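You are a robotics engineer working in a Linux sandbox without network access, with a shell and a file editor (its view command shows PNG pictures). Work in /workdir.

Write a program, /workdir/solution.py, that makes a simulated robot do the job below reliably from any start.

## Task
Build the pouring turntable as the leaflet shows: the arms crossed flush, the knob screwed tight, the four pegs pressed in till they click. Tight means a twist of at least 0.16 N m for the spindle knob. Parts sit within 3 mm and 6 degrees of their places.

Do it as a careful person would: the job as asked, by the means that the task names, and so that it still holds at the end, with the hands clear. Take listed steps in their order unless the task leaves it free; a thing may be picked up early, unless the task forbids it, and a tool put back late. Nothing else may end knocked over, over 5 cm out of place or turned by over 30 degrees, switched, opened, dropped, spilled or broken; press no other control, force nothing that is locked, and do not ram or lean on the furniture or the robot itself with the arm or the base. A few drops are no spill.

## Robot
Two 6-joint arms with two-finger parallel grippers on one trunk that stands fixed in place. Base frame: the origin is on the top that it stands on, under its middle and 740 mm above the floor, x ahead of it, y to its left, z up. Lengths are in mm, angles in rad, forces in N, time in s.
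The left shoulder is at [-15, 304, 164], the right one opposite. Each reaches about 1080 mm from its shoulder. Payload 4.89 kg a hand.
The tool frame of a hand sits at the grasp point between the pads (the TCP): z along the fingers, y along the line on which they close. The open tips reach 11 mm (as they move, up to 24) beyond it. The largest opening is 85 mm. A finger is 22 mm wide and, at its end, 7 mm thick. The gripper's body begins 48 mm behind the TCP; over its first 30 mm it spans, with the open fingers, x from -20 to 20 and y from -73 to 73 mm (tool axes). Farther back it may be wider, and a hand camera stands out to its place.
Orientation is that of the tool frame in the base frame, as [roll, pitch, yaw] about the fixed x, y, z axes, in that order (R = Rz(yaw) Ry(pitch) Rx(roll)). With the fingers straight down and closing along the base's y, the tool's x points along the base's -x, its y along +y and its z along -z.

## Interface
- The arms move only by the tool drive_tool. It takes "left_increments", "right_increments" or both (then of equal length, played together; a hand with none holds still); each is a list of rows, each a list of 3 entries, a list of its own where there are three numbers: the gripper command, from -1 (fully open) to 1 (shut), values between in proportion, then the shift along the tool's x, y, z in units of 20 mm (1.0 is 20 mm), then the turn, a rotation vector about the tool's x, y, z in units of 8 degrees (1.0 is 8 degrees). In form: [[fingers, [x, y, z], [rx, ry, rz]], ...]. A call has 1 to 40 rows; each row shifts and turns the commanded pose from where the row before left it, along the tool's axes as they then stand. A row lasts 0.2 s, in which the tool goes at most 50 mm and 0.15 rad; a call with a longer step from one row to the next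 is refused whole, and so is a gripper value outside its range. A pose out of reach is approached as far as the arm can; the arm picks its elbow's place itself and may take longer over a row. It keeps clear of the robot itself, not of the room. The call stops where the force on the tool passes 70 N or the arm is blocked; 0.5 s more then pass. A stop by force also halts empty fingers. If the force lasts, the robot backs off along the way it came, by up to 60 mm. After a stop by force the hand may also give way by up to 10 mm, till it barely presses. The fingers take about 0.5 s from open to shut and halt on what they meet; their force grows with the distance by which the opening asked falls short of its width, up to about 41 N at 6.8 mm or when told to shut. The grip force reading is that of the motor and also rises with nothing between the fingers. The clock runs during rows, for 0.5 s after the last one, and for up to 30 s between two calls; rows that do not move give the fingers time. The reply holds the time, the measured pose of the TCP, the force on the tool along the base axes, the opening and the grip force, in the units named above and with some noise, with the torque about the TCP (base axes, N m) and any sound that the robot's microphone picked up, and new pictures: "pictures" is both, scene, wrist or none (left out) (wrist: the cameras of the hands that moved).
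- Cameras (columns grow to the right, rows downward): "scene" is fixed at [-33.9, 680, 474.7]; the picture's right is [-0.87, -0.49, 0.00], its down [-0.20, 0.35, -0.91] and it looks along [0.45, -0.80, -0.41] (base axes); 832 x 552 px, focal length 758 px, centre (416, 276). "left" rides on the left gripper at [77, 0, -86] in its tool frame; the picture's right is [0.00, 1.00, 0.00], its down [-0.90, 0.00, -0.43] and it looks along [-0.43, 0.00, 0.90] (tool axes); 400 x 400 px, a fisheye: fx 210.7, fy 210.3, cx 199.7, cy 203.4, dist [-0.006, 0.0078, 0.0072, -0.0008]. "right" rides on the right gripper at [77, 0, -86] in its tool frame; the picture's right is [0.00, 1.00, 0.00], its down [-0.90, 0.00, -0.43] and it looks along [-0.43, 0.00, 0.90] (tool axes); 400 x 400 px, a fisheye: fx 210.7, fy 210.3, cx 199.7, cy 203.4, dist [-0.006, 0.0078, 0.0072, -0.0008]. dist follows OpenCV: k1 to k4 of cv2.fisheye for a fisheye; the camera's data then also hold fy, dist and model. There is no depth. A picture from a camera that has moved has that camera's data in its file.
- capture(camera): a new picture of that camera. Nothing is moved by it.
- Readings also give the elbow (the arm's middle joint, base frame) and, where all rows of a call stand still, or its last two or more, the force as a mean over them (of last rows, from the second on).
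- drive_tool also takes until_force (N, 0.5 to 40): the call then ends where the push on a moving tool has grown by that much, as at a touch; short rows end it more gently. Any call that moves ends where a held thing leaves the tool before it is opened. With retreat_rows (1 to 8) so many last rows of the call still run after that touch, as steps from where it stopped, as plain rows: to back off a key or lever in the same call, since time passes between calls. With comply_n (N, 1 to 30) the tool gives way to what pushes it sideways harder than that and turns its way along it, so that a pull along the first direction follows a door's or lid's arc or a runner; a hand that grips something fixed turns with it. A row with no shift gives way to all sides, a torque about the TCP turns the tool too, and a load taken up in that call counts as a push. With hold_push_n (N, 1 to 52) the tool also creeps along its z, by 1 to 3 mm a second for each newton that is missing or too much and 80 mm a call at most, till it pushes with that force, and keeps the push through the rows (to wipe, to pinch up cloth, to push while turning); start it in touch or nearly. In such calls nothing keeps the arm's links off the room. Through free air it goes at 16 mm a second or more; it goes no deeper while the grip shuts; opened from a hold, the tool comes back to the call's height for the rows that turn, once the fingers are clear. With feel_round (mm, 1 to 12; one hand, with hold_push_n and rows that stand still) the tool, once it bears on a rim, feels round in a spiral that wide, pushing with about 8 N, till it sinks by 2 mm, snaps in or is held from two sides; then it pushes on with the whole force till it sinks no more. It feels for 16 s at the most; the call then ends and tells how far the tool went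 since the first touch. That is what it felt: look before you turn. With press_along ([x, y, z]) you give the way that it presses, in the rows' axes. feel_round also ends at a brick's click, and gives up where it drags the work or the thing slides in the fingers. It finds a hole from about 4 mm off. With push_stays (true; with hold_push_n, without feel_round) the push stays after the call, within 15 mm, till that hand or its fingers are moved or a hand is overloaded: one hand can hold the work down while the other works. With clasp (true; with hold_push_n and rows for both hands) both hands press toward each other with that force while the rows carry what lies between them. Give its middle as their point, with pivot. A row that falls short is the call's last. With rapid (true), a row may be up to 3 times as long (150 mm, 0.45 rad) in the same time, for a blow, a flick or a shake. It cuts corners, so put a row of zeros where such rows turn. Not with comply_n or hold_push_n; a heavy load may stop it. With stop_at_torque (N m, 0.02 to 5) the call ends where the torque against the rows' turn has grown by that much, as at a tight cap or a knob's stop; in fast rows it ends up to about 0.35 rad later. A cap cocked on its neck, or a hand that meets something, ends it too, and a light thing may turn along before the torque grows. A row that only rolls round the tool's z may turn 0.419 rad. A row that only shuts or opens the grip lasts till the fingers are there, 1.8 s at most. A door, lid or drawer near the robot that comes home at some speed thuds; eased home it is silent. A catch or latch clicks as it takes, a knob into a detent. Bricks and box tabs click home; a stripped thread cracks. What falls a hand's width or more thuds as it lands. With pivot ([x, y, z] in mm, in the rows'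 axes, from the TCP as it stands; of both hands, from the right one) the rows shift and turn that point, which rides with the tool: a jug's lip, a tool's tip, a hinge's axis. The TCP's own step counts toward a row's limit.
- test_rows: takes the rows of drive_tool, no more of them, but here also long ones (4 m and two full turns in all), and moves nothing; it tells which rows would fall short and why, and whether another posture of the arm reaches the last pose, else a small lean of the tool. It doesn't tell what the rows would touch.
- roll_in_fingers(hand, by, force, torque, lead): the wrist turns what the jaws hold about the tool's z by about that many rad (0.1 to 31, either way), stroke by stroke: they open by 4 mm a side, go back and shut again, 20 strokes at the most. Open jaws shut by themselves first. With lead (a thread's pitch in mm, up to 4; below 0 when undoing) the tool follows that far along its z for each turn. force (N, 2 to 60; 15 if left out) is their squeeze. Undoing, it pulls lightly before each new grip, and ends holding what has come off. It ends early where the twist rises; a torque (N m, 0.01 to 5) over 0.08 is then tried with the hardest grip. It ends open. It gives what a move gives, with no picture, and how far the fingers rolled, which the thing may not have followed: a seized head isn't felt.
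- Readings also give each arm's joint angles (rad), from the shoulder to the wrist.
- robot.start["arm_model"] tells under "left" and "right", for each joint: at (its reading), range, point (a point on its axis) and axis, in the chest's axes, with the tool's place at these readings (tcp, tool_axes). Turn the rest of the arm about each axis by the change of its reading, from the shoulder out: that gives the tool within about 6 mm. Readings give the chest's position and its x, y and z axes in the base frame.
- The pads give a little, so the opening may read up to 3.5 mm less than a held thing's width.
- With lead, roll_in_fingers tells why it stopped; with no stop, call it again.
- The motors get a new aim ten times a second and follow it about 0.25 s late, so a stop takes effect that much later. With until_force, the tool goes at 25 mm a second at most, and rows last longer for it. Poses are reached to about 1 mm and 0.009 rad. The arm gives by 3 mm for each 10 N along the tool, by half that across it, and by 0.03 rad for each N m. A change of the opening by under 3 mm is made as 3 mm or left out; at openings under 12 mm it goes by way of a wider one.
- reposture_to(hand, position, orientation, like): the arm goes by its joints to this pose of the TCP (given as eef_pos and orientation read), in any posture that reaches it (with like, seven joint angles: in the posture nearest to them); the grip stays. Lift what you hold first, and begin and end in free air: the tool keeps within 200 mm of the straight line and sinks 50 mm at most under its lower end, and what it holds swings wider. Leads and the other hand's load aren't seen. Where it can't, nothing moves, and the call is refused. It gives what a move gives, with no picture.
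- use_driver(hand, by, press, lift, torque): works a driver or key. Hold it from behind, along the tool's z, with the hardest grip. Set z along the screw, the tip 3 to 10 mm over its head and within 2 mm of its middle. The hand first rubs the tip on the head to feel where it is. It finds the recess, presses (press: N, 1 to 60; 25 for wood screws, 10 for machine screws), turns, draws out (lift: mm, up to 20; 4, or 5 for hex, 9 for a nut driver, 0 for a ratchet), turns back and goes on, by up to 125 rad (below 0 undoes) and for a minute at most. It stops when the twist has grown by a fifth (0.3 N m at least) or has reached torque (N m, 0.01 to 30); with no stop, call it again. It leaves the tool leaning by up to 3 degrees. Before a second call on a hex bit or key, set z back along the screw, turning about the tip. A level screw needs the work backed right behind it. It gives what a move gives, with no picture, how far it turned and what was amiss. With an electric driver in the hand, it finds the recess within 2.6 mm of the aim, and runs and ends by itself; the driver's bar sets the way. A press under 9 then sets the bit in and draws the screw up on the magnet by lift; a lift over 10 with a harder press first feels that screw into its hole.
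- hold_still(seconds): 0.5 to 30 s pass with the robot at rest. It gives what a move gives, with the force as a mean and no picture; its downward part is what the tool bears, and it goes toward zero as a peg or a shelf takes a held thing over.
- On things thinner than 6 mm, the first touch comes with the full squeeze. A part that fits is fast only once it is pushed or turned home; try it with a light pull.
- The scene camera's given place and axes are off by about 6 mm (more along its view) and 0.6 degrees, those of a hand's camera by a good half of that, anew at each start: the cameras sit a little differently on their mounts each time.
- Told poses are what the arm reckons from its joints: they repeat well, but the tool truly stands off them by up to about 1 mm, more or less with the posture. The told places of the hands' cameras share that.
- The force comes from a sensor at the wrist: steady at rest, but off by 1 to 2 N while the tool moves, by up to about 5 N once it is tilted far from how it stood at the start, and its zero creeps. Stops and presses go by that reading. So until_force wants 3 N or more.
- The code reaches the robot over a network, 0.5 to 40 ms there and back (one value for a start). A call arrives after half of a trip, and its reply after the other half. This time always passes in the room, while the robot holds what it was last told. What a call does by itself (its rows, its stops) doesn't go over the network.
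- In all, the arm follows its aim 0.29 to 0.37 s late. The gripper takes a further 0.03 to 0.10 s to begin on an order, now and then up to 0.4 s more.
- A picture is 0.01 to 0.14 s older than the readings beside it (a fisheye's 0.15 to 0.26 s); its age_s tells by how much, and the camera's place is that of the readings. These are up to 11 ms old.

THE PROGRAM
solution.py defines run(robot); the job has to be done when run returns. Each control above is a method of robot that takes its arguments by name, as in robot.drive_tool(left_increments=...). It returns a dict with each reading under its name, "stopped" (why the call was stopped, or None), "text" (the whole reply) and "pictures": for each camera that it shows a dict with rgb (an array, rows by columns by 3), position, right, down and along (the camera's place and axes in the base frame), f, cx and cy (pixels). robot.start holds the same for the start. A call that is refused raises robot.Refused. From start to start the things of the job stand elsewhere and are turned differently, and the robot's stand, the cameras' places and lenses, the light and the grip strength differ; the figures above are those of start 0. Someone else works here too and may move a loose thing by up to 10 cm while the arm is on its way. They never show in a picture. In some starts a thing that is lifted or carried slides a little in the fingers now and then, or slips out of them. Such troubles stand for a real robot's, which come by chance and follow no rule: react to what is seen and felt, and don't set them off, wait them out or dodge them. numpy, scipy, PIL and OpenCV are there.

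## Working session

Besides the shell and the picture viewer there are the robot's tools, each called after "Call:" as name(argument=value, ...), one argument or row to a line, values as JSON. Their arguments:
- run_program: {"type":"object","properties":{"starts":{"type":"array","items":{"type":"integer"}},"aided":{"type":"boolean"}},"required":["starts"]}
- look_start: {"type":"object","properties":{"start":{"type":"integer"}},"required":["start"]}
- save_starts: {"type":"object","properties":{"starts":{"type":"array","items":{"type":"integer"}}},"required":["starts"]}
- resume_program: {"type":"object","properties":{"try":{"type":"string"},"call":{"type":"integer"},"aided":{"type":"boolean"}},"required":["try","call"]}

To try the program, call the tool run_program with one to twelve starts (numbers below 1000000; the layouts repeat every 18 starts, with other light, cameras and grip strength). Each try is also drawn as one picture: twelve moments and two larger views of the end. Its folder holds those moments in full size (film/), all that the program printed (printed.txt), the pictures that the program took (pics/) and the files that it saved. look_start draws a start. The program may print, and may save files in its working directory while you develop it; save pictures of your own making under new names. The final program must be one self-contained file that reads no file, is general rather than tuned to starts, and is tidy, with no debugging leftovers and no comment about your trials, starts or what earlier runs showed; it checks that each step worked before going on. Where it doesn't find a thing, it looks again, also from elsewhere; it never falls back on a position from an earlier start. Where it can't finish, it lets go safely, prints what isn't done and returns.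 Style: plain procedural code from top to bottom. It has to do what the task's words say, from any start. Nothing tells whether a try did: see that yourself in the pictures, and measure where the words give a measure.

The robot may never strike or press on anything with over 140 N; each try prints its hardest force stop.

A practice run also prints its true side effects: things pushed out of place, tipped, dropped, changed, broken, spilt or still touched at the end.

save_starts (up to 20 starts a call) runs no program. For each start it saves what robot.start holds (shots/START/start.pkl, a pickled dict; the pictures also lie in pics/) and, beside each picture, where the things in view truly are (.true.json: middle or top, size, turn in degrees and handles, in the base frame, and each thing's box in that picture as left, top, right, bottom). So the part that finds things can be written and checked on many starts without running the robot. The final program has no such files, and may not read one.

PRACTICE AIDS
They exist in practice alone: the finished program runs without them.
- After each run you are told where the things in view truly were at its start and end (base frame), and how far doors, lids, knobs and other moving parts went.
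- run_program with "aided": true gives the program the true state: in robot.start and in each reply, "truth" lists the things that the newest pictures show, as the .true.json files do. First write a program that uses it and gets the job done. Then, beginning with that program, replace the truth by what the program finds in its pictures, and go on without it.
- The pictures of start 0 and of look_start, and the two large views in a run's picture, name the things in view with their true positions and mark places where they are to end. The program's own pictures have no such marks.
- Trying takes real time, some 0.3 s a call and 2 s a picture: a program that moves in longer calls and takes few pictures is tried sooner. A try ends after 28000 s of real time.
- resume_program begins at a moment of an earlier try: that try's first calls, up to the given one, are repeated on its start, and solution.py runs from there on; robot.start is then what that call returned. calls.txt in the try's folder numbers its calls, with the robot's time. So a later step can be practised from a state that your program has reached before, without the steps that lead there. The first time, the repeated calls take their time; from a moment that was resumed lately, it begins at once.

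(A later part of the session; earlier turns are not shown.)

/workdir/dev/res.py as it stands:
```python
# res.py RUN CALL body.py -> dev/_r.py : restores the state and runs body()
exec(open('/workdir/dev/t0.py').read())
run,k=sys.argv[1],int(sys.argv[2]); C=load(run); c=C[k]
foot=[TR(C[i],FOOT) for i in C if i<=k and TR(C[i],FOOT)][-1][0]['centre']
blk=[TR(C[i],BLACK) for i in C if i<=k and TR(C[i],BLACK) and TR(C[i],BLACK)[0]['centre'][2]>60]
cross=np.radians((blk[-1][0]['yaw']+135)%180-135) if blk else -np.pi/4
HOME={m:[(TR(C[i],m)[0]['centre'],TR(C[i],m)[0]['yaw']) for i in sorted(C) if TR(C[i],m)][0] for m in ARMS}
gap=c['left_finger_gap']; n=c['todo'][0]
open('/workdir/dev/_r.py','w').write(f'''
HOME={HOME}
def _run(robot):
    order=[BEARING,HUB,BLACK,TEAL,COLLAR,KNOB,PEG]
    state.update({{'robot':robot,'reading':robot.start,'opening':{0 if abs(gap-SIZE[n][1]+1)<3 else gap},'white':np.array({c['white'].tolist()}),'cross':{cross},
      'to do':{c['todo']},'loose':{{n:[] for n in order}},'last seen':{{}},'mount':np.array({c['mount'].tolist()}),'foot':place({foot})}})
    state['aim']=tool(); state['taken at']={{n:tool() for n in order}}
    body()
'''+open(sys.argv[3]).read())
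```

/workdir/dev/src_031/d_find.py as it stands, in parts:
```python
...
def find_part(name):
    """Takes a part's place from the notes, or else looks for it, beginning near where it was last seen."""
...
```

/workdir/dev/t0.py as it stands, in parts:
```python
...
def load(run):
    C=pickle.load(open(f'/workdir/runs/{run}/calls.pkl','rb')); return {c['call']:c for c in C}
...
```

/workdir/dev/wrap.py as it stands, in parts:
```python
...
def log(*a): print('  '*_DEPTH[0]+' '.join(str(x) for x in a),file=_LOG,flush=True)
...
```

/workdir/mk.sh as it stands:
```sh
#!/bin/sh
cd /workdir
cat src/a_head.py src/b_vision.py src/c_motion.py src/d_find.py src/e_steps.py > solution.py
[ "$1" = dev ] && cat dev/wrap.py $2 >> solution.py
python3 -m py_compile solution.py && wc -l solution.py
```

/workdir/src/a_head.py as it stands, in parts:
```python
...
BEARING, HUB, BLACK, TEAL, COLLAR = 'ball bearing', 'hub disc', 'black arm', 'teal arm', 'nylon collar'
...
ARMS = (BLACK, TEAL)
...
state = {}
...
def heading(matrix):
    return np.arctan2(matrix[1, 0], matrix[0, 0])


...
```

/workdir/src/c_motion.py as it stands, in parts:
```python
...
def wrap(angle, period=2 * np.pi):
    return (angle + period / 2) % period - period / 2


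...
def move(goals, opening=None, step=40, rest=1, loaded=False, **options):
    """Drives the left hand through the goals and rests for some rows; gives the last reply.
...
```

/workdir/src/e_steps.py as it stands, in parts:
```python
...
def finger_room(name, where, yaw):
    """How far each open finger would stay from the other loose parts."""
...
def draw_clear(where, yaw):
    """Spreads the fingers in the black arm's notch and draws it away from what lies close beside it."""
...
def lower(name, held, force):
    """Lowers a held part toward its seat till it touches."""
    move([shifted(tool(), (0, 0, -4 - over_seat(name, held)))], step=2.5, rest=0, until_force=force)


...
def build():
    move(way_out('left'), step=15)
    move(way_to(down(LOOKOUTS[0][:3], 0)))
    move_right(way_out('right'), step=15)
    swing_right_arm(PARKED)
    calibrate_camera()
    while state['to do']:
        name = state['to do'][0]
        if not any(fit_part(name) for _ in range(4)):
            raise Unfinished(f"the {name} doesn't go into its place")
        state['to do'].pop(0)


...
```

```bash
cd /workdir && for r in 035_start49 036_start51 037_start45; do echo "=== $r"; cut -c1-170 runs/$r/log.txt | grep -v -E "test_rows|-> \[\]|fit upright|fit fit_loose|spot_parts|choose_yaw|     R " ; done; sed -n 150,160p runs/032_start45/calls.txt; grep -n "dropped" runs/032_start45/*.txt | head -3
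```

```text
=== 035_start49
>> pick_up [black arm]
    #1 drive [7, 'wrist'] t156 [319.7, 269.4, 199.5] y0.0 F[0.5, -0.2, -0.5] gap85.3
  == find_part [black arm] -> <327.9,273.2,12.0 h-15.3 t0.0>
  >> reach_round [black arm, <327.9,273.2,12.0 h-15.3 t0.0>, []]
    #3 drive [7, 'wrist'] t162 [358.8, 265.4, 75.1] y-15.1 F[0.0, 0.5, 0.2] gap40.0
         truth black arm [328.0, 273.0, 12.0] yaw 165.0 tilt 0 in tool [32.  -0.6 63. ]
       fit loose black arm [<327.9,272.8,12.0 h-15.3 t0.0>, 0.85] col 0.80
    #4 drive [1] t163 [359.3, 264.2, 65.0] y-15.5 F[-0.2, -0.2, 0.6] gap40.0
    #5 drive [4, 8] t165 [358.9, 264.3, 42.5] y-15.4 F[-0.1, 1.2, 1.7] gap39.6 stopped in row 4 
    #6 drive [2] t166 [358.9, 264.3, 44.5] y-15.4 F[-0.5, 0.0, -0.4] gap40.0
    #7 drive [2, 'wrist'] t167 [358.9, 264.3, 44.5] y-15.4 F[-0.3, -0.1, -0.4] gap40.0
         truth black arm [328.0, 273.0, 12.0] yaw 165.0 tilt 0 in tool [32.   0.1 32.6]
       fit loose black arm [<327.5,273.2,12.0 h-15.4 t0.0>, 0.89] col 0.81
    #8 drive [3] t168 [358.4, 264.2, 89.1] y-15.4 F[-0.4, 0.0, -0.5] gap40.0
  << reach_round  -> None
  == find_part [black arm] -> <327.5,273.2,12.0 h-15.4 t0.0>
  >> reach_round [black arm, <327.5,273.2,12.0 h-15.4 t0.0>, [-0.27]]
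    #10 drive [31, 'wrist'] t175 [296.5, 281.9, 75.3] y164.6 F[-0.6, 0.0, 0.2] gap32.8
         truth black arm [328.0, 273.0, 12.0] yaw 165.0 tilt 0 in tool [32.5  0.1 63.4]
       fit loose black arm [<327.6,273.0,12.0 h-15.3 t0.0>, 0.82] col 0.92
    #11 drive [1] t176 [296.1, 281.0, 64.9] y165.1 F[-0.2, 0.4, 0.7] gap32.8
    #12 drive [4, 8] t178 [297.4, 281.5, 37.4] y164.5 F[0.3, 0.4, 0.9] gap32.8 stopped in row 4 
    #13 drive [2] t180 [297.5, 281.4, 39.0] y164.6 F[-0.5, 0.1, 0.3] gap32.8
    #14 drive [2, 'wrist'] t181 [297.6, 281.4, 39.0] y164.6 F[-0.2, 0.2, 0.3] gap32.8
         truth black arm [328.0, 273.0, 12.0] yaw 165.0 tilt 0 in tool [31.7  0.  26.8]
       fit loose black arm [<328.4,272.7,12.0 h-15.3 t0.0>, 0.82] col 0.89
  << reach_round  -> <328.4,272.7,12.0 h-15.3 t0.0>
  #15 drive [4, 'wrist'] t182 [297.5, 281.5, 39.1] y164.6 F[-0.6, 0.4, 0.4] gap25.9
       truth black arm [328.0, 273.0, 12.0] yaw 165.0 tilt 0 in tool [31.9  0.1 26.9]
  == righting_turn [black arm, view, <32.3,-0.1,26.9 h179.9 t179.6>] -> 0
  #16 drive [3] t184 [297.4, 281.3, 59.1] y164.6 F[-0.1, 0.6, -1.9] gap25.9
  >> put_back [black arm]
    #17 drive [23, 15] t190 [297.5, 282.0, 169.9] y164.6 F[-0.1, 0.0, -1.9] gap25.9
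    #18 drive [26] t196 [355.9, 299.7, 59.8] y-10.0 F[-0.3, 0.6, -1.2] gap25.9
    #19 drive [6, 4] t197 [356.2, 300.4, 39.9] y-9.9 F[-0.3, 0.1, -1.1] gap25.9 stopped in row 6 
    #20 drive [3] t199 [356.2, 300.4, 39.9] y-9.9 F[-0.4, -0.2, 0.3] gap40.3
    #21 drive [6] t201 [355.6, 300.5, 149.9] y-9.9 F[-0.7, 0.0, -0.3] gap40.3
  << put_back  -> None
    #22 drive [5, 'wrist'] t202 [319.7, 270.5, 199.9] y-0.4 F[0.1, 0.1, -0.6] gap85.3
  == find_part [black arm] -> <325.0,305.9,12.0 h-9.8 t0.0>
  >> reach_round [black arm, <325.0,305.9,12.0 h-9.8 t0.0>, []]
    #24 drive [7, 'wrist'] t208 [356.7, 299.6, 75.2] y-9.5 F[-0.1, 0.7, 0.0] gap40.3
         truth black arm [325.0, 306.0, 12.0] yaw -10.0 tilt 0 in tool [32.4  1.4 63.1]
       fit loose black arm [<325.0,306.1,12.0 h-9.9 t0.0>, 0.94] col 0.76
    #25 drive [1] t210 [356.6, 301.1, 64.9] y-10.0 F[-0.1, 0.5, 0.2] gap40.3
    #26 drive [4, 8] t212 [356.7, 300.9, 30.0] y-10.0 F[-0.6, -0.1, 0.2] gap40.3
    #27 drive [2, 'wrist'] t213 [356.6, 300.9, 29.9] y-10.0 F[-0.5, 0.0, 0.4] gap40.3
         truth black arm [325.0, 306.0, 12.0] yaw -10.0 tilt 0 in tool [32.1 -0.5 17.8]
       fit loose black arm [<324.7,306.1,12.0 h-9.9 t0.0>, 0.88] col 0.89
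  << reach_round  -> <324.7,306.1,12.0 h-9.9 t0.0>
  #28 drive [4, 'wrist'] t214 [356.7, 300.9, 30.0] y-10.0 F[-0.3, -0.2, 4.0] gap25.9
       truth black arm [325.0, 306.0, 12.0] yaw -10.0 tilt 0 in tool [32.2 -0.5 17.8]
  == righting_turn [black arm, view, <32.4,0.0,17.8 h179.9 t179.6>] -> 0
  #29 drive [3] t216 [356.9, 300.6, 50.4] y-10.0 F[-0.2, -0.6, -1.6] gap25.9
<< pick_up  -> <32.4,0.0,17.8 h179.9 t179.6>
>> put_back [black arm]
  #30 drive [24, 15] t221 [356.3, 300.1, 170.2] y-10.0 F[-0.7, 0.2, -1.5] gap25.9
  #31 drive [4] t223 [355.9, 301.1, 59.9] y-10.0 F[0.0, -0.2, -0.7] gap25.9
  #32 drive [6, 4] t225 [356.8, 300.9, 30.9] y-9.9 F[-0.1, 0.3, -0.6] gap25.9 stopped in row 6 
  #33 drive [3] t227 [356.7, 301.0, 31.0] y-9.9 F[-0.5, 0.2, -0.1] gap40.0
  #34 drive [7] t229 [356.5, 300.7, 150.2] y-9.9 F[-0.6, 0.2, -0.8] gap40.3
<< put_back  -> None
#35 drive [1, 'both'] t230 [356.5, 300.7, 150.0] y-9.9 F[-0.4, 0.0, -0.9] gap40.3
mount [ 78.51  -1.5  -89.74]
=== 036_start51
>> pick_up [black arm]
    #1 drive [7, 'wrist'] t81 [320.1, 270.0, 199.7] y0.0 F[0.1, -0.3, -0.3] gap85.2
         fit loose black arm [<311.2,182.3,13.1 h-0.9 t20.1>, 0.87] col 0.81
  == find_part [black arm] -> <311.2,182.3,13.1 h-0.9 t20.1>
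  >> reach_round [black arm, <311.2,182.3,13.1 h-0.9 t20.1>, []]
    #3 drive [8, 'wrist'] t89 [342.8, 182.1, 76.8] y-0.9 F[0.1, -0.2, 0.5] gap39.6
         truth black arm [311.0, 183.0, 15.0] yaw 179.0 tilt 19 in tool [31.7  0.5 61.9]
       fit loose black arm [<310.6,182.8,14.5 h-1.0 t17.8>, 0.91] col 0.78
    #4 drive [3] t92 [344.3, 166.0, 64.3] y-0.9 F[0.5, -1.1, 0.1] gap39.6
    #5 drive [4, 8] t94 [342.3, 177.5, 30.9] y-1.5 F[0.6, -1.2, 0.2] gap39.6
    #6 drive [2, 'wrist'] t95 [342.4, 177.6, 31.0] y-1.4 F[0.1, -1.0, 0.0] gap39.6
         truth black arm [311.0, 183.0, 15.0] yaw 179.0 tilt 19 in tool [31.1 -0.5 17.4]
       fit loose black arm [<310.8,182.9,14.5 h-1.1 t17.8>, 0.86] col 0.81
  << reach_round  -> <310.8,182.9,14.5 h-1.1 t17.8>
  #7 drive [4, 'wrist'] t96 [342.4, 177.5, 30.9] y-1.4 F[0.4, -1.6, -0.1] gap26.0
       truth black arm [311.0, 183.0, 15.0] yaw 179.0 tilt 19 in tool [31.1 -0.4 17.3]
  == righting_turn [black arm, view, <31.2,-0.3,17.9 h179.7 t179.8>] -> 0
  #8 drive [3] t98 [342.6, 177.1, 50.6] y-1.4 F[0.2, -0.9, -1.6] gap26.0
  >> put_back [black arm]
    #9 drive [24, 15] t103 [342.0, 177.1, 168.9] y-1.4 F[0.1, -1.5, -2.0] gap26.0
    #10 drive [8] t106 [354.3, 318.7, 60.1] y2.9 F[-0.1, 0.0, -1.0] gap26.0
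    #11 drive [7, 4] t108 [354.2, 318.5, 30.0] y3.4 F[-0.4, -0.1, -0.3] gap26.0 stopped in row 7 
    #12 drive [3] t110 [354.2, 318.4, 30.0] y3.4 F[-0.1, 0.1, -0.1] gap40.0
    #13 drive [7] t112 [354.5, 318.5, 149.7] y3.4 F[-0.4, -0.3, -0.6] gap40.0
  << put_back  -> None
    #14 drive [5, 'wrist'] t113 [320.1, 269.0, 201.0] y-0.1 F[0.5, 0.1, -0.3] gap85.2
  == find_part [black arm] -> <323.4,316.3,12.0 h3.5 t0.0>
  >> reach_round [black arm, <323.4,316.3,12.0 h3.5 t0.0>, []]
    #16 drive [7, 'wrist'] t119 [355.3, 318.7, 74.3] y3.3 F[-0.3, -0.2, -0.2] gap40.0
         truth black arm [323.0, 317.0, 12.0] yaw -176.0 tilt 0 in tool [32.7  0.2 62.1]
       fit loose black arm [<323.1,316.8,12.0 h3.5 t0.0>, 0.91] col 0.90
    #17 drive [1] t120 [355.3, 318.6, 64.7] y3.4 F[0.3, 0.0, -0.1] gap40.0
    #18 drive [4, 8] t122 [355.4, 318.9, 30.0] y3.8 F[0.4, -0.2, 0.3] gap40.0
    #19 drive [2, 'wrist'] t124 [355.4, 318.9, 30.1] y3.8 F[0.2, 0.0, 0.1] gap40.0
         truth black arm [323.0, 317.0, 12.0] yaw -176.0 tilt 0 in tool [32.5  0.3 18. ]
       fit loose black arm [<322.9,316.6,12.0 h3.5 t0.0>, 0.91] col 0.93
  << reach_round  -> <322.9,316.6,12.0 h3.5 t0.0>
  #20 drive [4, 'wrist'] t126 [355.4, 318.9, 30.1] y3.8 F[-0.4, -0.3, 0.2] gap26.0
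       truth black arm [324.0, 317.0, 12.0] yaw -176.0 tilt 0 in tool [31.5  0.2 17.9]
  == righting_turn [black arm, view, <32.7,0.1,17.9 h-179.8 t179.7>] -> 0
  #21 drive [3] t127 [355.0, 318.7, 50.3] y3.8 F[0.3, -0.2, -1.7] gap26.0
<< pick_up  -> <32.7,0.1,17.9 h-179.8 t179.7>
>> put_back [black arm]
  #22 drive [24, 15] t133 [354.6, 318.5, 170.5] y3.8 F[0.3, -0.1, -1.3] gap26.0
  #23 drive [4] t134 [355.3, 319.2, 60.2] y3.8 F[0.0, -0.1, -1.1] gap26.0
  #24 drive [7, 4] t136 [355.4, 319.1, 30.1] y3.8 F[0.7, -0.1, -1.5] gap26.0 stopped in row 7 
  #25 drive [3] t138 [355.6, 319.1, 30.2] y3.8 F[0.5, 0.0, -0.2] gap40.0
  #26 drive [6] t140 [355.2, 319.5, 150.3] y3.8 F[-0.1, 0.1, -0.6] gap40.0
<< put_back  -> None
#27 drive [1, 'both'] t141 [355.5, 319.5, 150.2] y3.8 F[-0.1, 0.2, -0.8] gap40.0
mount [ 78.73   1.32 -84.87]
=== 037_start45
>> pick_up [teal arm]
    #1 drive [10, 'wrist'] t328 [320.1, 269.9, 199.3] y0.0 F[-0.5, -1.2, 0.0] gap84.8
         fit loose teal arm [<258.3,100.9,11.9 h4.4 t22.2>, 0.93] col 1.00
  == find_part [teal arm] -> <258.3,100.9,11.9 h4.4 t22.2>
  >> reach_round [teal arm, <258.3,100.9,11.9 h4.4 t22.2>, []]
    #3 drive [10, 'wrist'] t335 [289.7, 103.7, 74.6] y4.2 F[-0.4, -0.9, 0.2] gap39.5
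         truth teal arm [258.0, 101.0, 14.0] yaw -176.0 tilt 147 in tool [32.1 -0.6 60.5]
       fit loose teal arm [<257.1,100.5,13.1 h4.4 t32.0>, 0.86] col 0.95
    #4 drive [5] t338 [286.9, 131.0, 58.7] y4.4 F[-0.2, -0.1, 1.8] gap39.5
    #5 drive [4, 8] t340 [287.7, 114.7, 32.0] y4.4 F[-0.5, -0.2, 2.8] gap39.5 stopped in row 4 
    #6 drive [2] t341 [288.0, 116.0, 33.9] y4.4 F[-0.7, 0.4, 1.2] gap39.5
    #7 drive [2, 'wrist'] t342 [288.0, 116.0, 33.9] y4.4 F[-0.7, 0.3, 1.1] gap39.5
         truth teal arm [258.0, 101.0, 14.0] yaw -176.0 tilt 147 in tool [31.2 -0.2 23.3]
       fit loose teal arm [<255.1,100.2,13.1 h4.9 t32.0>, 0.70] col 1.00
    #8 drive [3] t344 [285.5, 140.0, 72.3] y4.4 F[-0.4, 0.2, 1.1] gap39.5
  << reach_round  -> None
  == find_part [teal arm] -> <255.1,100.2,13.1 h4.9 t32.0>
  >> reach_round [teal arm, <255.1,100.2,13.1 h4.9 t32.0>, [0.08]]
    #11 drive [13, 'wrist'] t348 [286.8, 102.4, 75.7] y4.8 F[-0.4, -0.7, 0.2] gap32.8
         truth teal arm [258.0, 101.0, 14.0] yaw -176.0 tilt 147 in tool [28.8  0.7 61.7]
       fit loose teal arm [<257.2,100.3,13.1 h4.4 t32.0>, 0.87] col 0.95
    #12 drive [5] t349 [286.9, 130.8, 58.3] y4.5 F[-0.6, 0.2, 1.6] gap32.8
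    #13 drive [4, 8] t352 [287.9, 114.2, 31.1] y4.0 F[-0.5, -0.7, 2.7] gap32.8 stopped in row 4 
    #14 drive [2] t353 [287.6, 115.4, 33.0] y4.0 F[-0.5, 0.3, 1.8] gap32.8
    #15 drive [2, 'wrist'] t354 [287.7, 115.3, 33.0] y3.9 F[-0.2, 0.4, 1.7] gap32.8
         truth teal arm [258.0, 101.0, 14.0] yaw -176.0 tilt 147 in tool [30.9 -0.2 22.3]
       fit loose teal arm [<255.1,100.2,13.1 h4.9 t32.0>, 0.67] col 1.00
  << reach_round  -> <255.1,100.2,13.1 h4.9 t32.0>
  #16 drive [4, 'wrist'] t356 [287.7, 115.4, 33.2] y3.9 F[-0.8, 0.9, 2.9] gap26.0
       truth teal arm [258.0, 101.0, 14.0] yaw -176.0 tilt 147 in tool [30.9 -0.2 22.5]
  == righting_turn [teal arm, view, <33.7,0.1,23.4 h179.5 t179.6>] -> 3.14
  #17 drive [3] t358 [287.7, 115.2, 52.8] y3.9 F[-1.0, -0.1, 0.0] gap26.0
  >> turn_over [teal arm, <33.7,0.1,23.4 h179.5 t179.6>, 3.14]
    #18 drive [26] t364 [280.5, 199.6, 150.1] y90.0 F[-0.7, 0.3, 0.5] gap26.0
    #19 drive [31] t371 [280.2, 199.8, 149.8] y90.0 F[-0.9, 0.5, 0.8] gap26.0
    #20 drive [18] t375 [280.3, 199.9, 149.8] y90.0 F[-0.7, 0.5, 1.0] gap26.0
    #21 drive [7] t377 [280.3, 199.9, 149.8] y90.0 F[-0.8, 0.5, 0.9] gap26.0
    #22 drive [5] t379 [279.9, 200.0, 150.0] y90.0 F[-1.3, 0.6, -0.1] gap26.0
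    #23 drive [3] t380 [280.4, 199.0, 150.3] y90.0 F[-0.6, 0.4, 1.5] gap56.0
    #24 drive [40] t390 [280.4, 199.0, 150.3] y90.0 F[-0.7, 0.4, 1.6] gap56.0
    #25 drive [22] t395 [280.4, 199.0, 150.3] y90.0 F[-0.8, 0.4, 1.6] gap56.0
    #26 drive [5] t397 [280.2, 199.0, 150.2] y90.0 F[-1.6, 0.7, 2.1] gap26.0
    #27 drive [4] t399 [280.3, 199.0, 150.0] y90.0 F[-0.9, 0.6, 2.1] gap26.0
    #28 drive [5] t400 [280.3, 199.0, 150.0] y90.0 F[-0.9, 0.4, 1.9] gap26.0
    >> put_back [teal arm]
      #29 drive [4, 15] t402 [279.9, 199.1, 169.7] y90.0 F[-0.8, 0.4, 0.6] gap26.0
      #30 drive [20] t406 [308.0, 201.4, 60.7] y2.1 F[-0.6, -0.7, -0.6] gap26.0
      #31 drive [7, 4] t409 [308.1, 201.1, 35.8] y2.1 F[-0.4, -0.5, 1.9] gap26.0 stopped in row 7 
      #32 drive [3] t410 [308.1, 201.2, 35.8] y2.1 F[-0.3, -0.5, 0.7] gap40.0
      #33 drive [7] t412 [307.5, 201.5, 150.0] y2.1 F[-0.2, -0.6, 0.0] gap40.0
    << put_back  -> None
    #34 drive [40] t421 [307.7, 201.4, 149.9] y2.1 F[-0.2, -0.6, 0.5] gap40.0
    #35 drive [1] t422 [307.7, 201.6, 149.9] y2.2 F[-0.2, -0.4, 0.3] gap40.0
  << turn_over  -> None
    #36 drive [15, 'wrist'] t425 [330.3, 170.1, 199.8] y-90.0 F[-0.2, -0.3, 0.2] gap85.1
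  == find_part [teal arm] -> <278.4,200.8,12.0 h2.2 t0.0>
  >> reach_round [teal arm, <278.4,200.8,12.0 h2.2 t0.0>, []]
    #38 drive [17, 'wrist'] t432 [310.1, 201.2, 75.3] y2.0 F[-0.7, -0.4, 0.3] gap39.5
         truth teal arm [279.0, 201.0, 12.0] yaw -178.0 tilt 0 in tool [31.3  1.2 63.2]
       fit loose teal arm [<278.9,200.4,12.0 h2.2 t0.0>, 0.96] col 0.98
    #39 drive [1] t433 [311.2, 201.3, 65.0] y2.0 F[0.0, -0.4, 0.6] gap39.5
    #40 drive [4, 8] t435 [310.4, 201.8, 29.5] y2.5 F[-0.1, -0.8, 0.1] gap39.5
    #41 drive [2, 'wrist'] t436 [310.5, 201.8, 29.6] y2.5 F[-0.1, -0.8, 0.1] gap39.5
         truth teal arm [279.0, 201.0, 12.0] yaw -178.0 tilt 0 in tool [31.5  0.5 17.7]
       fit loose teal arm [<278.8,200.5,12.0 h2.3 t0.0>, 0.86] col 0.95
  << reach_round  -> <278.8,200.5,12.0 h2.3 t0.0>
  #42 drive [4, 'wrist'] t437 [310.5, 201.9, 29.7] y2.5 F[0.4, -0.5, 0.3] gap26.0
       truth teal arm [279.0, 201.0, 12.0] yaw -178.0 tilt 0 in tool [31.5  0.4 17.7]
  == righting_turn [teal arm, view, <31.8,0.2,17.7 h-179.9 t179.8>] -> 0
  #43 drive [3] t439 [310.2, 201.6, 49.7] y2.5 F[-0.6, -0.2, -1.1] gap26.0
<< pick_up  -> <31.8,0.2,17.7 h-179.9 t179.8>
>> put_back [teal arm]
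  #44 drive [25, 15] t445 [310.8, 202.6, 169.2] y2.5 F[-0.7, -0.1, -1.1] gap26.0
  #45 drive [4] t446 [310.9, 201.5, 59.6] y2.6 F[-0.5, -0.5, -0.6] gap26.0
  #46 drive [6, 4] t448 [310.9, 201.5, 29.6] y2.6 F[-0.4, -1.2, -1.0] gap26.0
  #47 drive [3] t449 [310.9, 201.5, 29.6] y2.6 F[-0.4, -1.2, -0.2] gap40.0
  #48 drive [7] t451 [309.6, 202.1, 150.1] y2.6 F[-0.4, -0.9, 0.1] gap40.0
<< put_back  -> None
#49 drive [1, 'both'] t452 [309.7, 202.1, 150.0] y2.6 F[-0.3, -1.1, 0.1] gap40.0
mount [ 78.04   3.51 -87.54]
150 311.8 s drive_tool
151 312.6 s drive_tool
152 314.7 s drive_tool
153 315.8 s drive_tool
154 317.5 s drive_tool
155 318.7 s drive_tool
156 321.2 s drive_tool
157 322.8 s drive_tool
158 324.3 s drive_tool
159 325.4 s drive_tool
160 330.0 s drive_tool
```

```bash
cd /workdir && ls runs | awk -F_ '{print $1}' | uniq -c | tr '\n' ' '; echo; cat > dev/slips.py <<'E'
import glob,pickle,re,os,collections
tot=collections.Counter(); n=0
for d in sorted(glob.glob('/workdir/runs/0*')):
    f=d+'/log.txt'
    if not os.path.exists(f): continue
    txt=open(f).read()
    if 'DROP' in txt: continue
    part=None; held=False; ev=[]
    for l in txt.split('\n'):
        m=re.match(r'\s*>> fit_part \[(.*)\]',l)
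        if m: part=m.group(1)
        m=re.search(r'#(\d+) drive .* \[([-\d.]+), ([-\d.]+), ([-\d.]+)\] y.* gap([-\d.]+)',l)
        if m:
            g=float(m.group(5))
            if g<5 and not held: ev.append((part,m.group(1),m.group(2),m.group(3),m.group(4)))
            held=g<5
    n+=1
    if ev: print(os.path.basename(d),ev)
print(n)
E
python3 dev/slips.py; ls runs/028_start70; cat runs/028_start70/printed.txt
```

```text
      1 002       1 003       1 004       1 005       1 006       1 007       1 008       6 009       1 010       1 011       1 012       3 013      12 014      12 015       1 016       1 017       1 018       1 019      12 020       3 022       4 023       1 024       1 025      12 026       3 027      12 028       1 029       1 030       1 031       4 032       1 033       1 034       1 035       1 036       1 037 
013_start18 [(None, '21', '194.3', '-271.3', '50.3')]
014_start21 [(None, '48', '345.3', '307.4', '49.9')]
015_start36 [('black arm', '71', '354.0', '258.2', '49.9')]
020_start48 [('ball bearing', '105', '187.5', '-224.7', '170.4')]
020_start55 [('ball bearing', '21', '256.8', '-97.6', '169.9')]
022_start48 [('black arm', '58', '344.5', '265.4', '169.6')]
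024_start49 [('black arm', '16', '354.1', '271.1', '52.2'), ('black arm', '35', '354.4', '270.9', '52.4'), ('black arm', '54', '354.7', '270.2', '52.1'), ('black arm', '73', '354.5', '271.5', '52.0'), ('black arm', '92', '354.7', '272.2', '52.0')]
74
calls.txt
film
film.png
pics
printed.txt
solution.py
```

```bash
cd /workdir && cat > dev/b6.py <<'E'
def body():
    name=BLACK
    state['opening']=85
    where=find_part(name)
    print(finger_room(name,where,wrap(heading(where),np.pi)))
    draw_clear(where,wrap(heading(where),np.pi)-np.pi)
    r=move([],pictures='both')
    print([(t['name'],t['centre'],t['yaw'],t['tilt']) for t in r.get('truth',[]) if t['name'] in ARMS])
E
python3 dev/res.py 032_start49 74 dev/b6.py && ./mk.sh dev dev/_r.py
```

```text
1207 solution.py
```

Call:
resume_program(
  try="032_start49",
  call=74,
  aided=true,
)

```text
start 49: the program ran to its end; ended at 173 s after 8 calls; force stops 0; side effects: none; picture: runs/038_start49/film.png
truly, at the start (base frame, mm): spindle foot middle [316.0, -13.0, 49.0], turned -147.0 degrees; ball bearing middle [218.0, -252.0, 10.0], turned 103.0 degrees; hub disc middle [246.0, -348.0, 12.0], turned 103.0 degrees; nylon collar middle [291.0, -235.0, 9.0], turned 103.0 degrees; black arm middle [324.0, 306.0, 12.0], turned 170.0 degrees; teal arm middle [311.0, 237.0, 12.0], turned 170.0 degrees; spindle knob middle [324.0, -330.0, 17.0], turned 103.0 degrees; canvas peg middle [359.0, -198.0, 24.0], turned 103.0 degrees; canvas peg middle [370.0, -247.0, 24.0], turned 103.0 degrees; canvas peg middle [382.0, -295.0, 24.0], turned 103.0 degrees; canvas peg middle [394.0, -344.0, 24.0], turned 103.0 degrees; turntable leaflet middle [598.0, 8.0, 133.0], turned -89.0 degrees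; turntable parts tray middle [303.0, -288.0, 9.0], turned -77.0 degrees; turntable arms tray middle [317.0, 271.0, 6.0], turned -100.0 degrees
truly, at the end (base frame, mm): spindle foot middle [316.0, -13.0, 49.0], turned -147.0 degrees; black arm middle [332.0, 287.0, 12.0], turned 165.0 degrees; teal arm middle [311.0, 238.0, 12.0], turned 169.0 degrees; spindle knob middle [324.0, -330.0, 17.0], turned 103.0 degrees; canvas peg middle [382.0, -295.0, 24.0], turned 103.0 degrees; canvas peg middle [394.0, -344.0, 24.0], turned 103.0 degrees; turntable arms tray middle [317.0, 272.0, 6.0], turned -100.0 degrees; yellow t-shirt middle [265.0, 605.0, 22.0], its own corners (two of the hem, then the upper outer ends) [[315.0, 629.0, 3.0], [261.0, 599.0, 2.0], [232.0, 667.0, 1.0], [309.0, 490.0, 1.0]], the middle of its top edge [219.0, 570.0, 2.0], 22% lying open; turntable leaflet middle [598.0, 8.0, 133.0], turned -89.0 degrees
[-16.69  25.  ]
[('black arm', [332.0, 287.0, 12.0], 165.0, 0), ('teal arm', [311.0, 238.0, 12.0], 169.0, 0)]
left ['black arm', 'teal arm', 'nylon collar', 'knob', 'peg'] clock 172.8 calls 8 pics 3
```

```bash
cd /workdir && cut -c1-200 runs/038_start49/log.txt; ./mk.sh dev
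```

```text
  #1 drive [7, 'wrist'] t156 [319.7, 269.4, 199.5] y0.0 F[0.5, -0.2, -0.5] gap85.3
       fit upright black arm [<328.0,273.1,12.0 h-15.3 t0.0>, 0.84] col 0.83
  == spot_parts [view, black arm, 4] -> [<328.0,273.1,12.0 h-15.3 t0.0>]
  == spot_parts [view, teal arm, 4] -> [<311.4,237.7,12.0 h-10.6 t0.0>]
  == spot_parts [view, nylon collar, 4] -> []
  == spot_parts [view, knob, 4] -> []
  == spot_parts [view, peg, 7] -> []
== find_part [black arm] -> <328.0,273.1,12.0 h-15.3 t0.0>
>> draw_clear [<328.0,273.1,12.0 h-15.3 t0.0>, -3.41]
  #2 drive [18] t164 [327.8, 273.2, 58.5] y-105.1 F[-0.2, -0.2, 0.5] gap0.0
  #3 drive [5, 6] t166 [327.9, 273.2, 38.8] y-105.1 F[0.1, -0.1, 0.2] gap0.0
  #4 drive [3] t168 [327.9, 273.2, 38.9] y-105.1 F[-0.3, 0.1, 0.4] gap18.0
  #5 drive [5, 10] t169 [332.2, 287.8, 38.6] y-105.0 F[-0.5, -0.6, -0.1] gap18.0
  #6 drive [3] t171 [332.1, 287.8, 38.6] y-105.0 F[-0.6, -0.4, -0.6] gap0.0
  #7 drive [3] t172 [331.3, 288.1, 83.9] y-105.0 F[0.1, 0.0, -0.5] gap0.0
<< draw_clear  -> None
#8 drive [1, 'both'] t173 [331.3, 288.0, 83.8] y-105.0 F[0.0, -0.2, -0.6] gap0.0
     truth black arm [332.0, 287.0, 12.0] yaw 165.0 tilt 0 in tool [-1.   1.  71.8]
     truth black arm [332.0, 287.0, 12.0] yaw 165.0 tilt 0 in tool [-1.   1.  71.8]
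mount [ 78.51  -1.5  -89.74]
1191 solution.py
```

Call:
run_program(
  starts=[50,45],
  aided=true,
)

```text
start 50: the program ran to its end; ended at 562 s after 221 calls; force stops 0; side effects: none; picture: runs/039_start50/film.png
truly, at the start (base frame, mm): spindle foot middle [324.0, 39.0, 49.0], turned 108.0 degrees; ball bearing middle [203.0, -194.0, 10.0], turned 97.0 degrees; hub disc middle [220.0, -292.0, 12.0], turned 97.0 degrees; nylon collar middle [277.0, -185.0, 9.0], turned 97.0 degrees; black arm middle [317.0, 332.0, 12.0], turned -180.0 degrees; teal arm middle [317.0, 262.0, 12.0], turned -180.0 degrees; spindle knob middle [299.0, -283.0, 17.0], turned 97.0 degrees; canvas peg middle [349.0, -156.0, 24.0], turned 97.0 degrees; canvas peg middle [355.0, -206.0, 24.0], turned 97.0 degrees; canvas peg middle [361.0, -255.0, 24.0], turned 97.0 degrees; canvas peg middle [367.0, -305.0, 24.0], turned 97.0 degrees; turntable leaflet middle [571.0, -62.0, 133.0], turned -87.0 degrees; turntable parts tray middle [284.0, -239.0, 9.0], turned -83.0 degrees
truly, at the end (base frame, mm): spindle foot middle [323.0, 40.0, 49.0], turned 108.0 degrees; hub disc middle [324.0, 40.0, 54.0], turned 125.0 degrees; nylon collar middle [323.0, 40.0, 83.0], turned 98.0 degrees; black arm middle [324.0, 40.0, 70.0], turned 136.0 degrees; teal arm middle [323.0, 40.0, 70.0], turned -134.0 degrees; spindle knob middle [323.0, 40.0, 101.0], turned 152.0 degrees; canvas peg middle [245.0, -41.0, 84.0], turned 53.0 degrees; canvas peg middle [243.0, 118.0, 84.0], turned -62.0 degrees; canvas peg middle [404.0, -39.0, 84.0], turned 143.0 degrees; turntable arms tray middle [317.0, 297.0, 6.0], turned -90.0 degrees; yellow t-shirt middle [265.0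, 605.0, 22.0], its own corners (two of the hem, then the upper outer ends) [[315.0, 629.0, 3.0], [261.0, 599.0, 2.0], [232.0, 667.0, 1.0], [309.0, 490.0, 1.0]], the middle of its top edge [219.0, 570.0, 2.0], 22% lying open
left [] clock 562.0 calls 221 pics 67

start 45: the program ran to its end; ended at 570 s after 235 calls; force stops 0; side effects: none; picture: runs/039_start45/film.png
truly, at the start (base frame, mm): spindle foot middle [273.0, 5.0, 49.0], turned -160.0 degrees; ball bearing middle [211.0, -197.0, 10.0], turned 90.0 degrees; hub disc middle [216.0, -297.0, 12.0], turned 90.0 degrees; nylon collar middle [286.0, -197.0, 9.0], turned 90.0 degrees; black arm middle [273.0, 270.0, 12.0], turned -178.0 degrees; teal arm middle [276.0, 200.0, 12.0], turned -178.0 degrees; spindle knob middle [296.0, -297.0, 17.0], turned 90.0 degrees; canvas peg middle [361.0, -177.0, 24.0], turned 90.0 degrees; canvas peg middle [361.0, -227.0, 24.0], turned 90.0 degrees; canvas peg middle [361.0, -277.0, 24.0], turned 90.0 degrees; canvas peg middle [361.0, -327.0, 24.0], turned 90.0 degrees; turntable leaflet middle [576.0, 40.0, 133.0], turned -95.0 degrees; turntable parts tray middle [286.0, -252.0, 9.0], turned -90.0 degrees; turntable arms tray middle [275.0, 235.0, 6.0], turned -88.0 degrees
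truly, at the end (base frame, mm): spindle foot middle [272.0, 5.0, 49.0], turned -160.0 degrees; ball bearing middle [272.0, 6.0, 40.0], turned 90.0 degrees; hub disc middle [273.0, 6.0, 54.0], turned 120.0 degrees; nylon collar middle [272.0, 5.0, 83.0], turned 89.0 degrees; black arm middle [273.0, 5.0, 70.0], turned 135.0 degrees; teal arm middle [273.0, 5.0, 70.0], turned -135.0 degrees; spindle knob middle [272.0, 5.0, 101.0], turned 145.0 degrees; canvas peg middle [193.0, -74.0, 84.0], turned 44.0 degrees; canvas peg middle [194.0, 85.0, 85.0], turned -70.0 degrees; canvas peg middle [352.0, 84.0, 84.0], turned -135.0 degrees; canvas peg middle [352.0, -75.0, 85.0], turned 135.0 degrees; turntable arms tray middle [275.0, 235.0, 6.0], turned -88.0 degrees; turntable leaflet middle [576.0, 40.0, 133.0], turned -95.0 degrees
left [] clock 569.9 calls 235 pics 66
```

View /workdir/runs/039_start50/film.png

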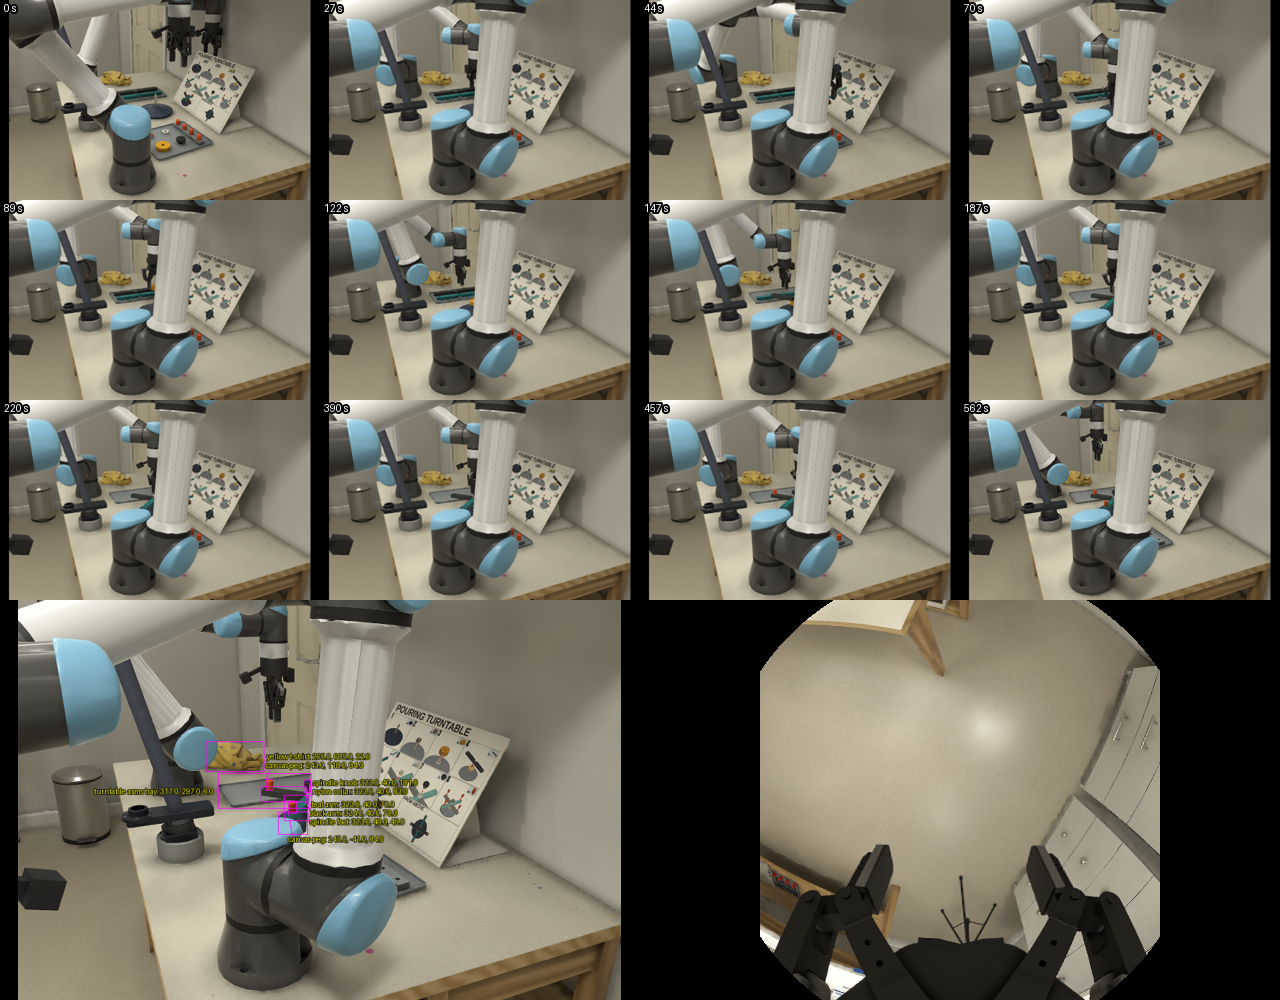

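```bash
cd /workdir && for r in 039_start50 039_start45; do echo == $r; grep -c "press_home  -> True" runs/$r/log.txt; grep -E "hardest press|stops so far|leant|rose to|put_back" runs/$r/log.txt | cut -c1-220 | head; head -12 runs/$r/log.txt | cut -c1-200; done; python3 - <<'E'
import pickle
C=pickle.load(open('/workdir/runs/039_start50/calls.pkl','rb'))
for c in C[::-1]:
    p=[t['centre'] for t in c.get('truth',[]) if t['name']=='canvas peg']
    if len(p)==4: print(c['call'],p); break
for c in C:
    if c['kind']=='roll_in_fingers': print([l for l in c['text'].split('\n') if 'roll' in l or 'torque' in l.lower()][:4])
E
```

```text
== 039_start50
4
    #110 roll_ ['left', 12, 1.25, 0.22] t390 [323.6, 39.8, 126.6] y-45.2 F[0.0, -0.1, -0.5] gap54.4 fingers rolled: 1.431 strokes: 3 stopped: the twist at the wrist rose to the torque asked for
#1 drive [12] t3 [519.8, 79.9, 290.2] y0.0 F[0.2, 0.1, -0.2] gap85.1
#2 drive [7] t5 [330.8, -0.1, 239.4] y0.1 F[0.5, 0.2, 0.1] gap85.1
#3 drive [35] t13 [330.7, -0.4, 239.5] y0.0 F[0.5, 0.0, 0.3] gap85.1
     R [-272.3, -723.7, 235.5] F[0.2, -0.2, 0.0] gap85.1 q[-2.707, -0.112, 0.0, 1.963, 1.852, 1.564, 0.086] elbow[105.9, -406.1, 585.8]
>> calibrate_camera []
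  #4 drive [3, 'wrist'] t14 [329.7, 0.1, 240.5] y0.0 F[0.3, 0.2, -0.2] gap85.1
  #5 drive [6, 'wrist'] t16 [324.3, 34.0, 119.7] y0.0 F[0.3, 0.3, -0.2] gap85.1
  #6 drive [5, 'wrist'] t18 [281.6, 33.9, 117.0] y0.0 F[0.1, 0.2, -0.3] gap85.1
  #7 drive [12, 'wrist'] t21 [323.8, 34.1, 200.5] y-57.2 F[-0.1, 0.0, -1.0] gap85.1
  #8 drive [12, 'wrist'] t24 [305.6, -6.4, 143.0] y-114.7 F[-0.6, 0.4, 0.5] gap85.1
  #9 drive [12, 'wrist'] t27 [324.9, 33.8, 125.0] y-172.1 F[-0.3, -0.4, 0.3] gap85.1
  #10 drive [10, 'wrist'] t30 [369.9, 13.4, 124.9] y-114.6 F[-0.1, 0.6, -0.1] gap85.1
== 039_start45
4
    #104 roll_ ['left', 12, 1.25, 0.22] t372 [271.9, 5.7, 127.6] y-40.8 F[0.0, -0.4, 0.1] gap54.3 fingers rolled: 1.414 strokes: 3 stopped: the twist at the wrist rose to the torque asked for
#1 drive [1] t1 [560.6, -13.4, 222.7] y-0.0 F[-0.1, 0.0, -0.1] gap85.1
#2 drive [7] t3 [329.5, 0.1, 240.3] y-0.0 F[0.3, -0.4, -0.4] gap85.1
#3 drive [36] t11 [329.7, -0.1, 240.2] y-0.0 F[0.1, -0.4, -0.3] gap85.1
     R [-273.0, -725.6, 234.1] F[0.7, -0.3, -0.5] gap85.1 q[-2.7, -0.105, 0.0, 1.962, 1.855, 1.571, 0.052] elbow[103.0, -407.0, 586.9]
>> calibrate_camera []
  #4 drive [3, 'wrist'] t12 [329.8, 0.1, 240.2] y-0.0 F[0.2, -0.4, -0.2] gap85.1
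  #5 drive [6, 'wrist'] t14 [270.4, 0.1, 120.4] y-0.0 F[-0.6, -0.1, 0.1] gap85.1
  #6 drive [5, 'wrist'] t16 [227.7, 1.0, 117.7] y0.1 F[-0.1, -0.8, 0.2] gap85.1
  #7 drive [12, 'wrist'] t19 [269.8, 0.5, 199.6] y-57.4 F[-0.6, -0.6, 0.1] gap85.1
  #8 drive [12, 'wrist'] t22 [251.1, -39.6, 143.9] y-114.4 F[-0.1, -0.7, -0.1] gap85.1
  #9 drive [12, 'wrist'] t25 [271.0, 1.0, 124.2] y-172.1 F[-0.6, -0.7, -0.5] gap85.1
  #10 drive [10, 'wrist'] t28 [315.2, -20.8, 125.1] y-114.4 F[-1.0, -0.4, 0.0] gap85.1
221 [[245.0, -41.0, 84.0], [243.0, 118.0, 84.0], [402.0, 120.0, 85.0], [404.0, -39.0, 84.0]]
['left_torque: [-0.02, 0.05, 0.0]', 'right_torque: [0.06, 0.06, -0.03]', 'fingers rolled: 12.008']
['left_torque: [-0.01, 0.02, -0.01]', 'right_torque: [0.05, 0.02, -0.01]', 'fingers rolled: 12.008']
['left_torque: [-0.05, 0.06, 0.0]', 'right_torque: [0.05, 0.07, -0.02]', 'fingers rolled: 12.008']
['left_torque: [0.01, 0.0, -0.01]', 'right_torque: [0.08, 0.03, -0.02]', 'fingers rolled: 1.431', 'stopped: the twist at the wrist rose to the torque asked for']
```

```bash
cd /workdir && ./mk.sh && awk 'length>120{print FILENAME": "FNR": "length}' solution.py; python3 -m pyflakes solution.py 2>&1 | head; python3 - <<'E'
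import ast,re
s=open('/workdir/solution.py').read(); t=ast.parse(s)
names=[]
for n in t.body:
    if isinstance(n,ast.FunctionDef): names.append(n.name)
    if isinstance(n,ast.Assign):
        for x in ast.walk(n.targets[0]):
            if isinstance(x,ast.Name): names.append(x.id)
for n in names:
    c=len(re.findall(r'\b'+n+r'\b',s))
    if c<2: print('unused',n)
E
ls dev; grep -l DROP runs/*/log.txt; cat dev/drop.py 2>/dev/null
```

```text
1121 solution.py
python3.13: No module named pyflakes
_r.py
b1.py
b2.py
b3.py
b4.py
b5.py
b6.py
cal.py
cal1.py
cal2.py
cal3.py
det.py
drop.py
drop2.py
e1.py
e2.py
e3.py
e4.py
e5.py
e6.py
e7.py
e8.py
e9.py
ev.py
ev2.py
f.sh
lib0.py
lib1.py
mont.py
o.png
q.py
res.py
s1.py
s2.py
s3.py
s4.py
slips.py
solution_028.py
src_028
src_031
t0.py
v0.py
vis.py
wrap.py
x.py
x2.py
x3.py
runs/023_start45/log.txt
runs/023_start47/log.txt
runs/023_start49/log.txt
runs/023_start51/log.txt
runs/032_start45/log.txt
runs/032_start48/log.txt
runs/032_start49/log.txt
runs/032_start51/log.txt

# ---- practice only: drop parts on the way
_hov=hover_over_spindle
_drops={}
def hover_over_spindle(name,held,yaw):
    rng=state.setdefault('rng',np.random.default_rng(int(abs(state['robot'].start['left_eef_pos'][1])*10)))
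    if _drops.get(name,0)<{BEARING:2,HUB:2,BLACK:2,TEAL:1}.get(name,0):
        _drops[name]=_drops.get(name,0)+1
        rows=rows_through(tool(),way_to(carrying(held,on_spindle(130,yaw))),0,40)
        k=int(rng.integers(2,7))
        for r in rows[k:]: r[0]=grip_command(SIZE[name][1]+12)
        log('DROP',name,k)
        state['reading']=state['robot'].drive_tool(left_increments=rows[:k+3])
        r=move([],opening=0,rest=4,pictures='both')
        log('DROPPED',[(t['centre'],t['tilt']) for t in r.get('truth',[]) if t['name']==name])
        return None
    return _hov(name,held,yaw)
_fp=fit_part
def fit_part(name):
    if name==COLLAR: raise Unfinished('enough')
    return _fp(name)
```

```bash
cd /workdir && for r in 45 47 49 51; do echo == $r; grep -E "DROP|<< fit_part" runs/023_start$r/log.txt | cut -c1-100 | tr -s ' ' | tr '\n' ';'; echo; cat runs/023_start$r/printed.txt; done
```

```text
== 45
 DROP ball bearing 6; DROPPED [([256.0, -131.0, 12.0], 26)];<< fit_part -> False; DROP ball bearing 2; DROPPED [([241.0, -255.0, 10.0], 0)];<< fit_part -> False;<< fit_part -> True; DROP hub disc 2; DROPPED [([217.0, -298.0, 12.0], 0)];<< fit_part -> False; DROP hub disc 6; DROPPED [([233.0, -210.0, 12.0], 0)];<< fit_part -> False;<< fit_part -> True; DROP black arm 2; DROPPED [([274.0, 270.0, 12.0], 0)];<< fit_part -> False; DROP black arm 5; DROPPED [([275.0, 235.0, 17.0], 90)];<< fit_part -> False;
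Not finished: the black arm can't be found. Still to fit: black arm, teal arm, nylon collar, knob, peg, peg, peg, peg.
left ['black arm', 'teal arm', 'nylon collar', 'knob', 'peg', 'peg', 'peg', 'peg'] clock 367.0 calls 154 pics 82
== 47
 DROP ball bearing 2; DROPPED [([197.0, -236.0, 10.0], 0)];<< fit_part -> False; DROP ball bearing 2; DROPPED [([197.0, -236.0, 10.0], 0)];<< fit_part -> False;<< fit_part -> True; DROP hub disc 3; DROPPED [([210.0, -335.0, 12.0], 0)];<< fit_part -> False; DROP hub disc 4; DROPPED [([209.0, -333.0, 12.0], 0)];<< fit_part -> False;<< fit_part -> True; DROP black arm 2; DROPPED [([327.0, 320.0, 12.0], 0)];<< fit_part -> False; DROP black arm 2; DROPPED [([328.0, 321.0, 12.0], 0)];<< fit_part -> False;<< fit_part -> True; DROP teal arm 4; DROPPED [([317.0, 249.0, 12.0], 0)];<< fit_part -> False;<< fit_part -> True;
Not finished: enough. Still to fit: nylon collar, knob, peg, peg, peg, peg.
left ['nylon collar', 'knob', 'peg', 'peg', 'peg', 'peg'] clock 366.1 calls 175 pics 90
== 49
 DROP ball bearing 4; DROPPED [([220.0, -251.0, 10.0], 0)];<< fit_part -> False; DROP ball bearing 3; DROPPED [([220.0, -252.0, 10.0], 0)];<< fit_part -> False;<< fit_part -> False;<< fit_part -> True; DROP hub disc 6; DROPPED [([264.0, -263.0, 17.0], 11)];<< fit_part -> False; DROP hub disc 5; DROPPED [([255.0, -318.0, 12.0], 0)];<< fit_part -> False;<< fit_part -> True; DROP black arm 5; DROPPED [([323.0, 278.0, 12.0], 0)];<< fit_part -> False;
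Not finished: the black arm can't be picked up. Still to fit: black arm, teal arm, nylon collar, knob, peg, peg, peg, peg.
left ['black arm', 'teal arm', 'nylon collar', 'knob', 'peg', 'peg', 'peg', 'peg'] clock 367.2 calls 205 pics 89
== 51
 DROP ball bearing 5; DROPPED [([223.0, -182.0, 14.0], 14)];<< fit_part -> False; DROP ball bearing 6; DROPPED [([230.0, -182.0, 10.0], 0)];<< fit_part -> False;<< fit_part -> True; DROP hub disc 3; DROPPED [([221.0, -319.0, 12.0], 0)];<< fit_part -> False; DROP hub disc 2; DROPPED [([221.0, -318.0, 12.0], 0)];<< fit_part -> False;<< fit_part -> True; DROP black arm 6; DROPPED [([300.0, 165.0, 8.0], 0)];<< fit_part -> False; DROP black arm 3; DROPPED [([301.0, 165.0, 8.0], 0)];<< fit_part -> False;<< fit_part -> True; DROP teal arm 3; DROPPED [([327.0, 238.0, 12.0], 0)];<< fit_part -> False;<< fit_part -> True;
Not finished: enough. Still to fit: nylon collar, knob, peg, peg, peg, peg.
left ['nylon collar', 'knob', 'peg', 'peg', 'peg', 'peg'] clock 379.6 calls 184 pics 93
```

```bash
cd /workdir && sed -i 's/for _ in range(4)):$/for _ in range(6)):/' src/e_steps.py && grep -n "any(fit_part" src/e_steps.py && ./mk.sh dev dev/drop.py
```

```text
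419:        if not any(fit_part(name) for _ in range(6)):
1212 solution.py
```

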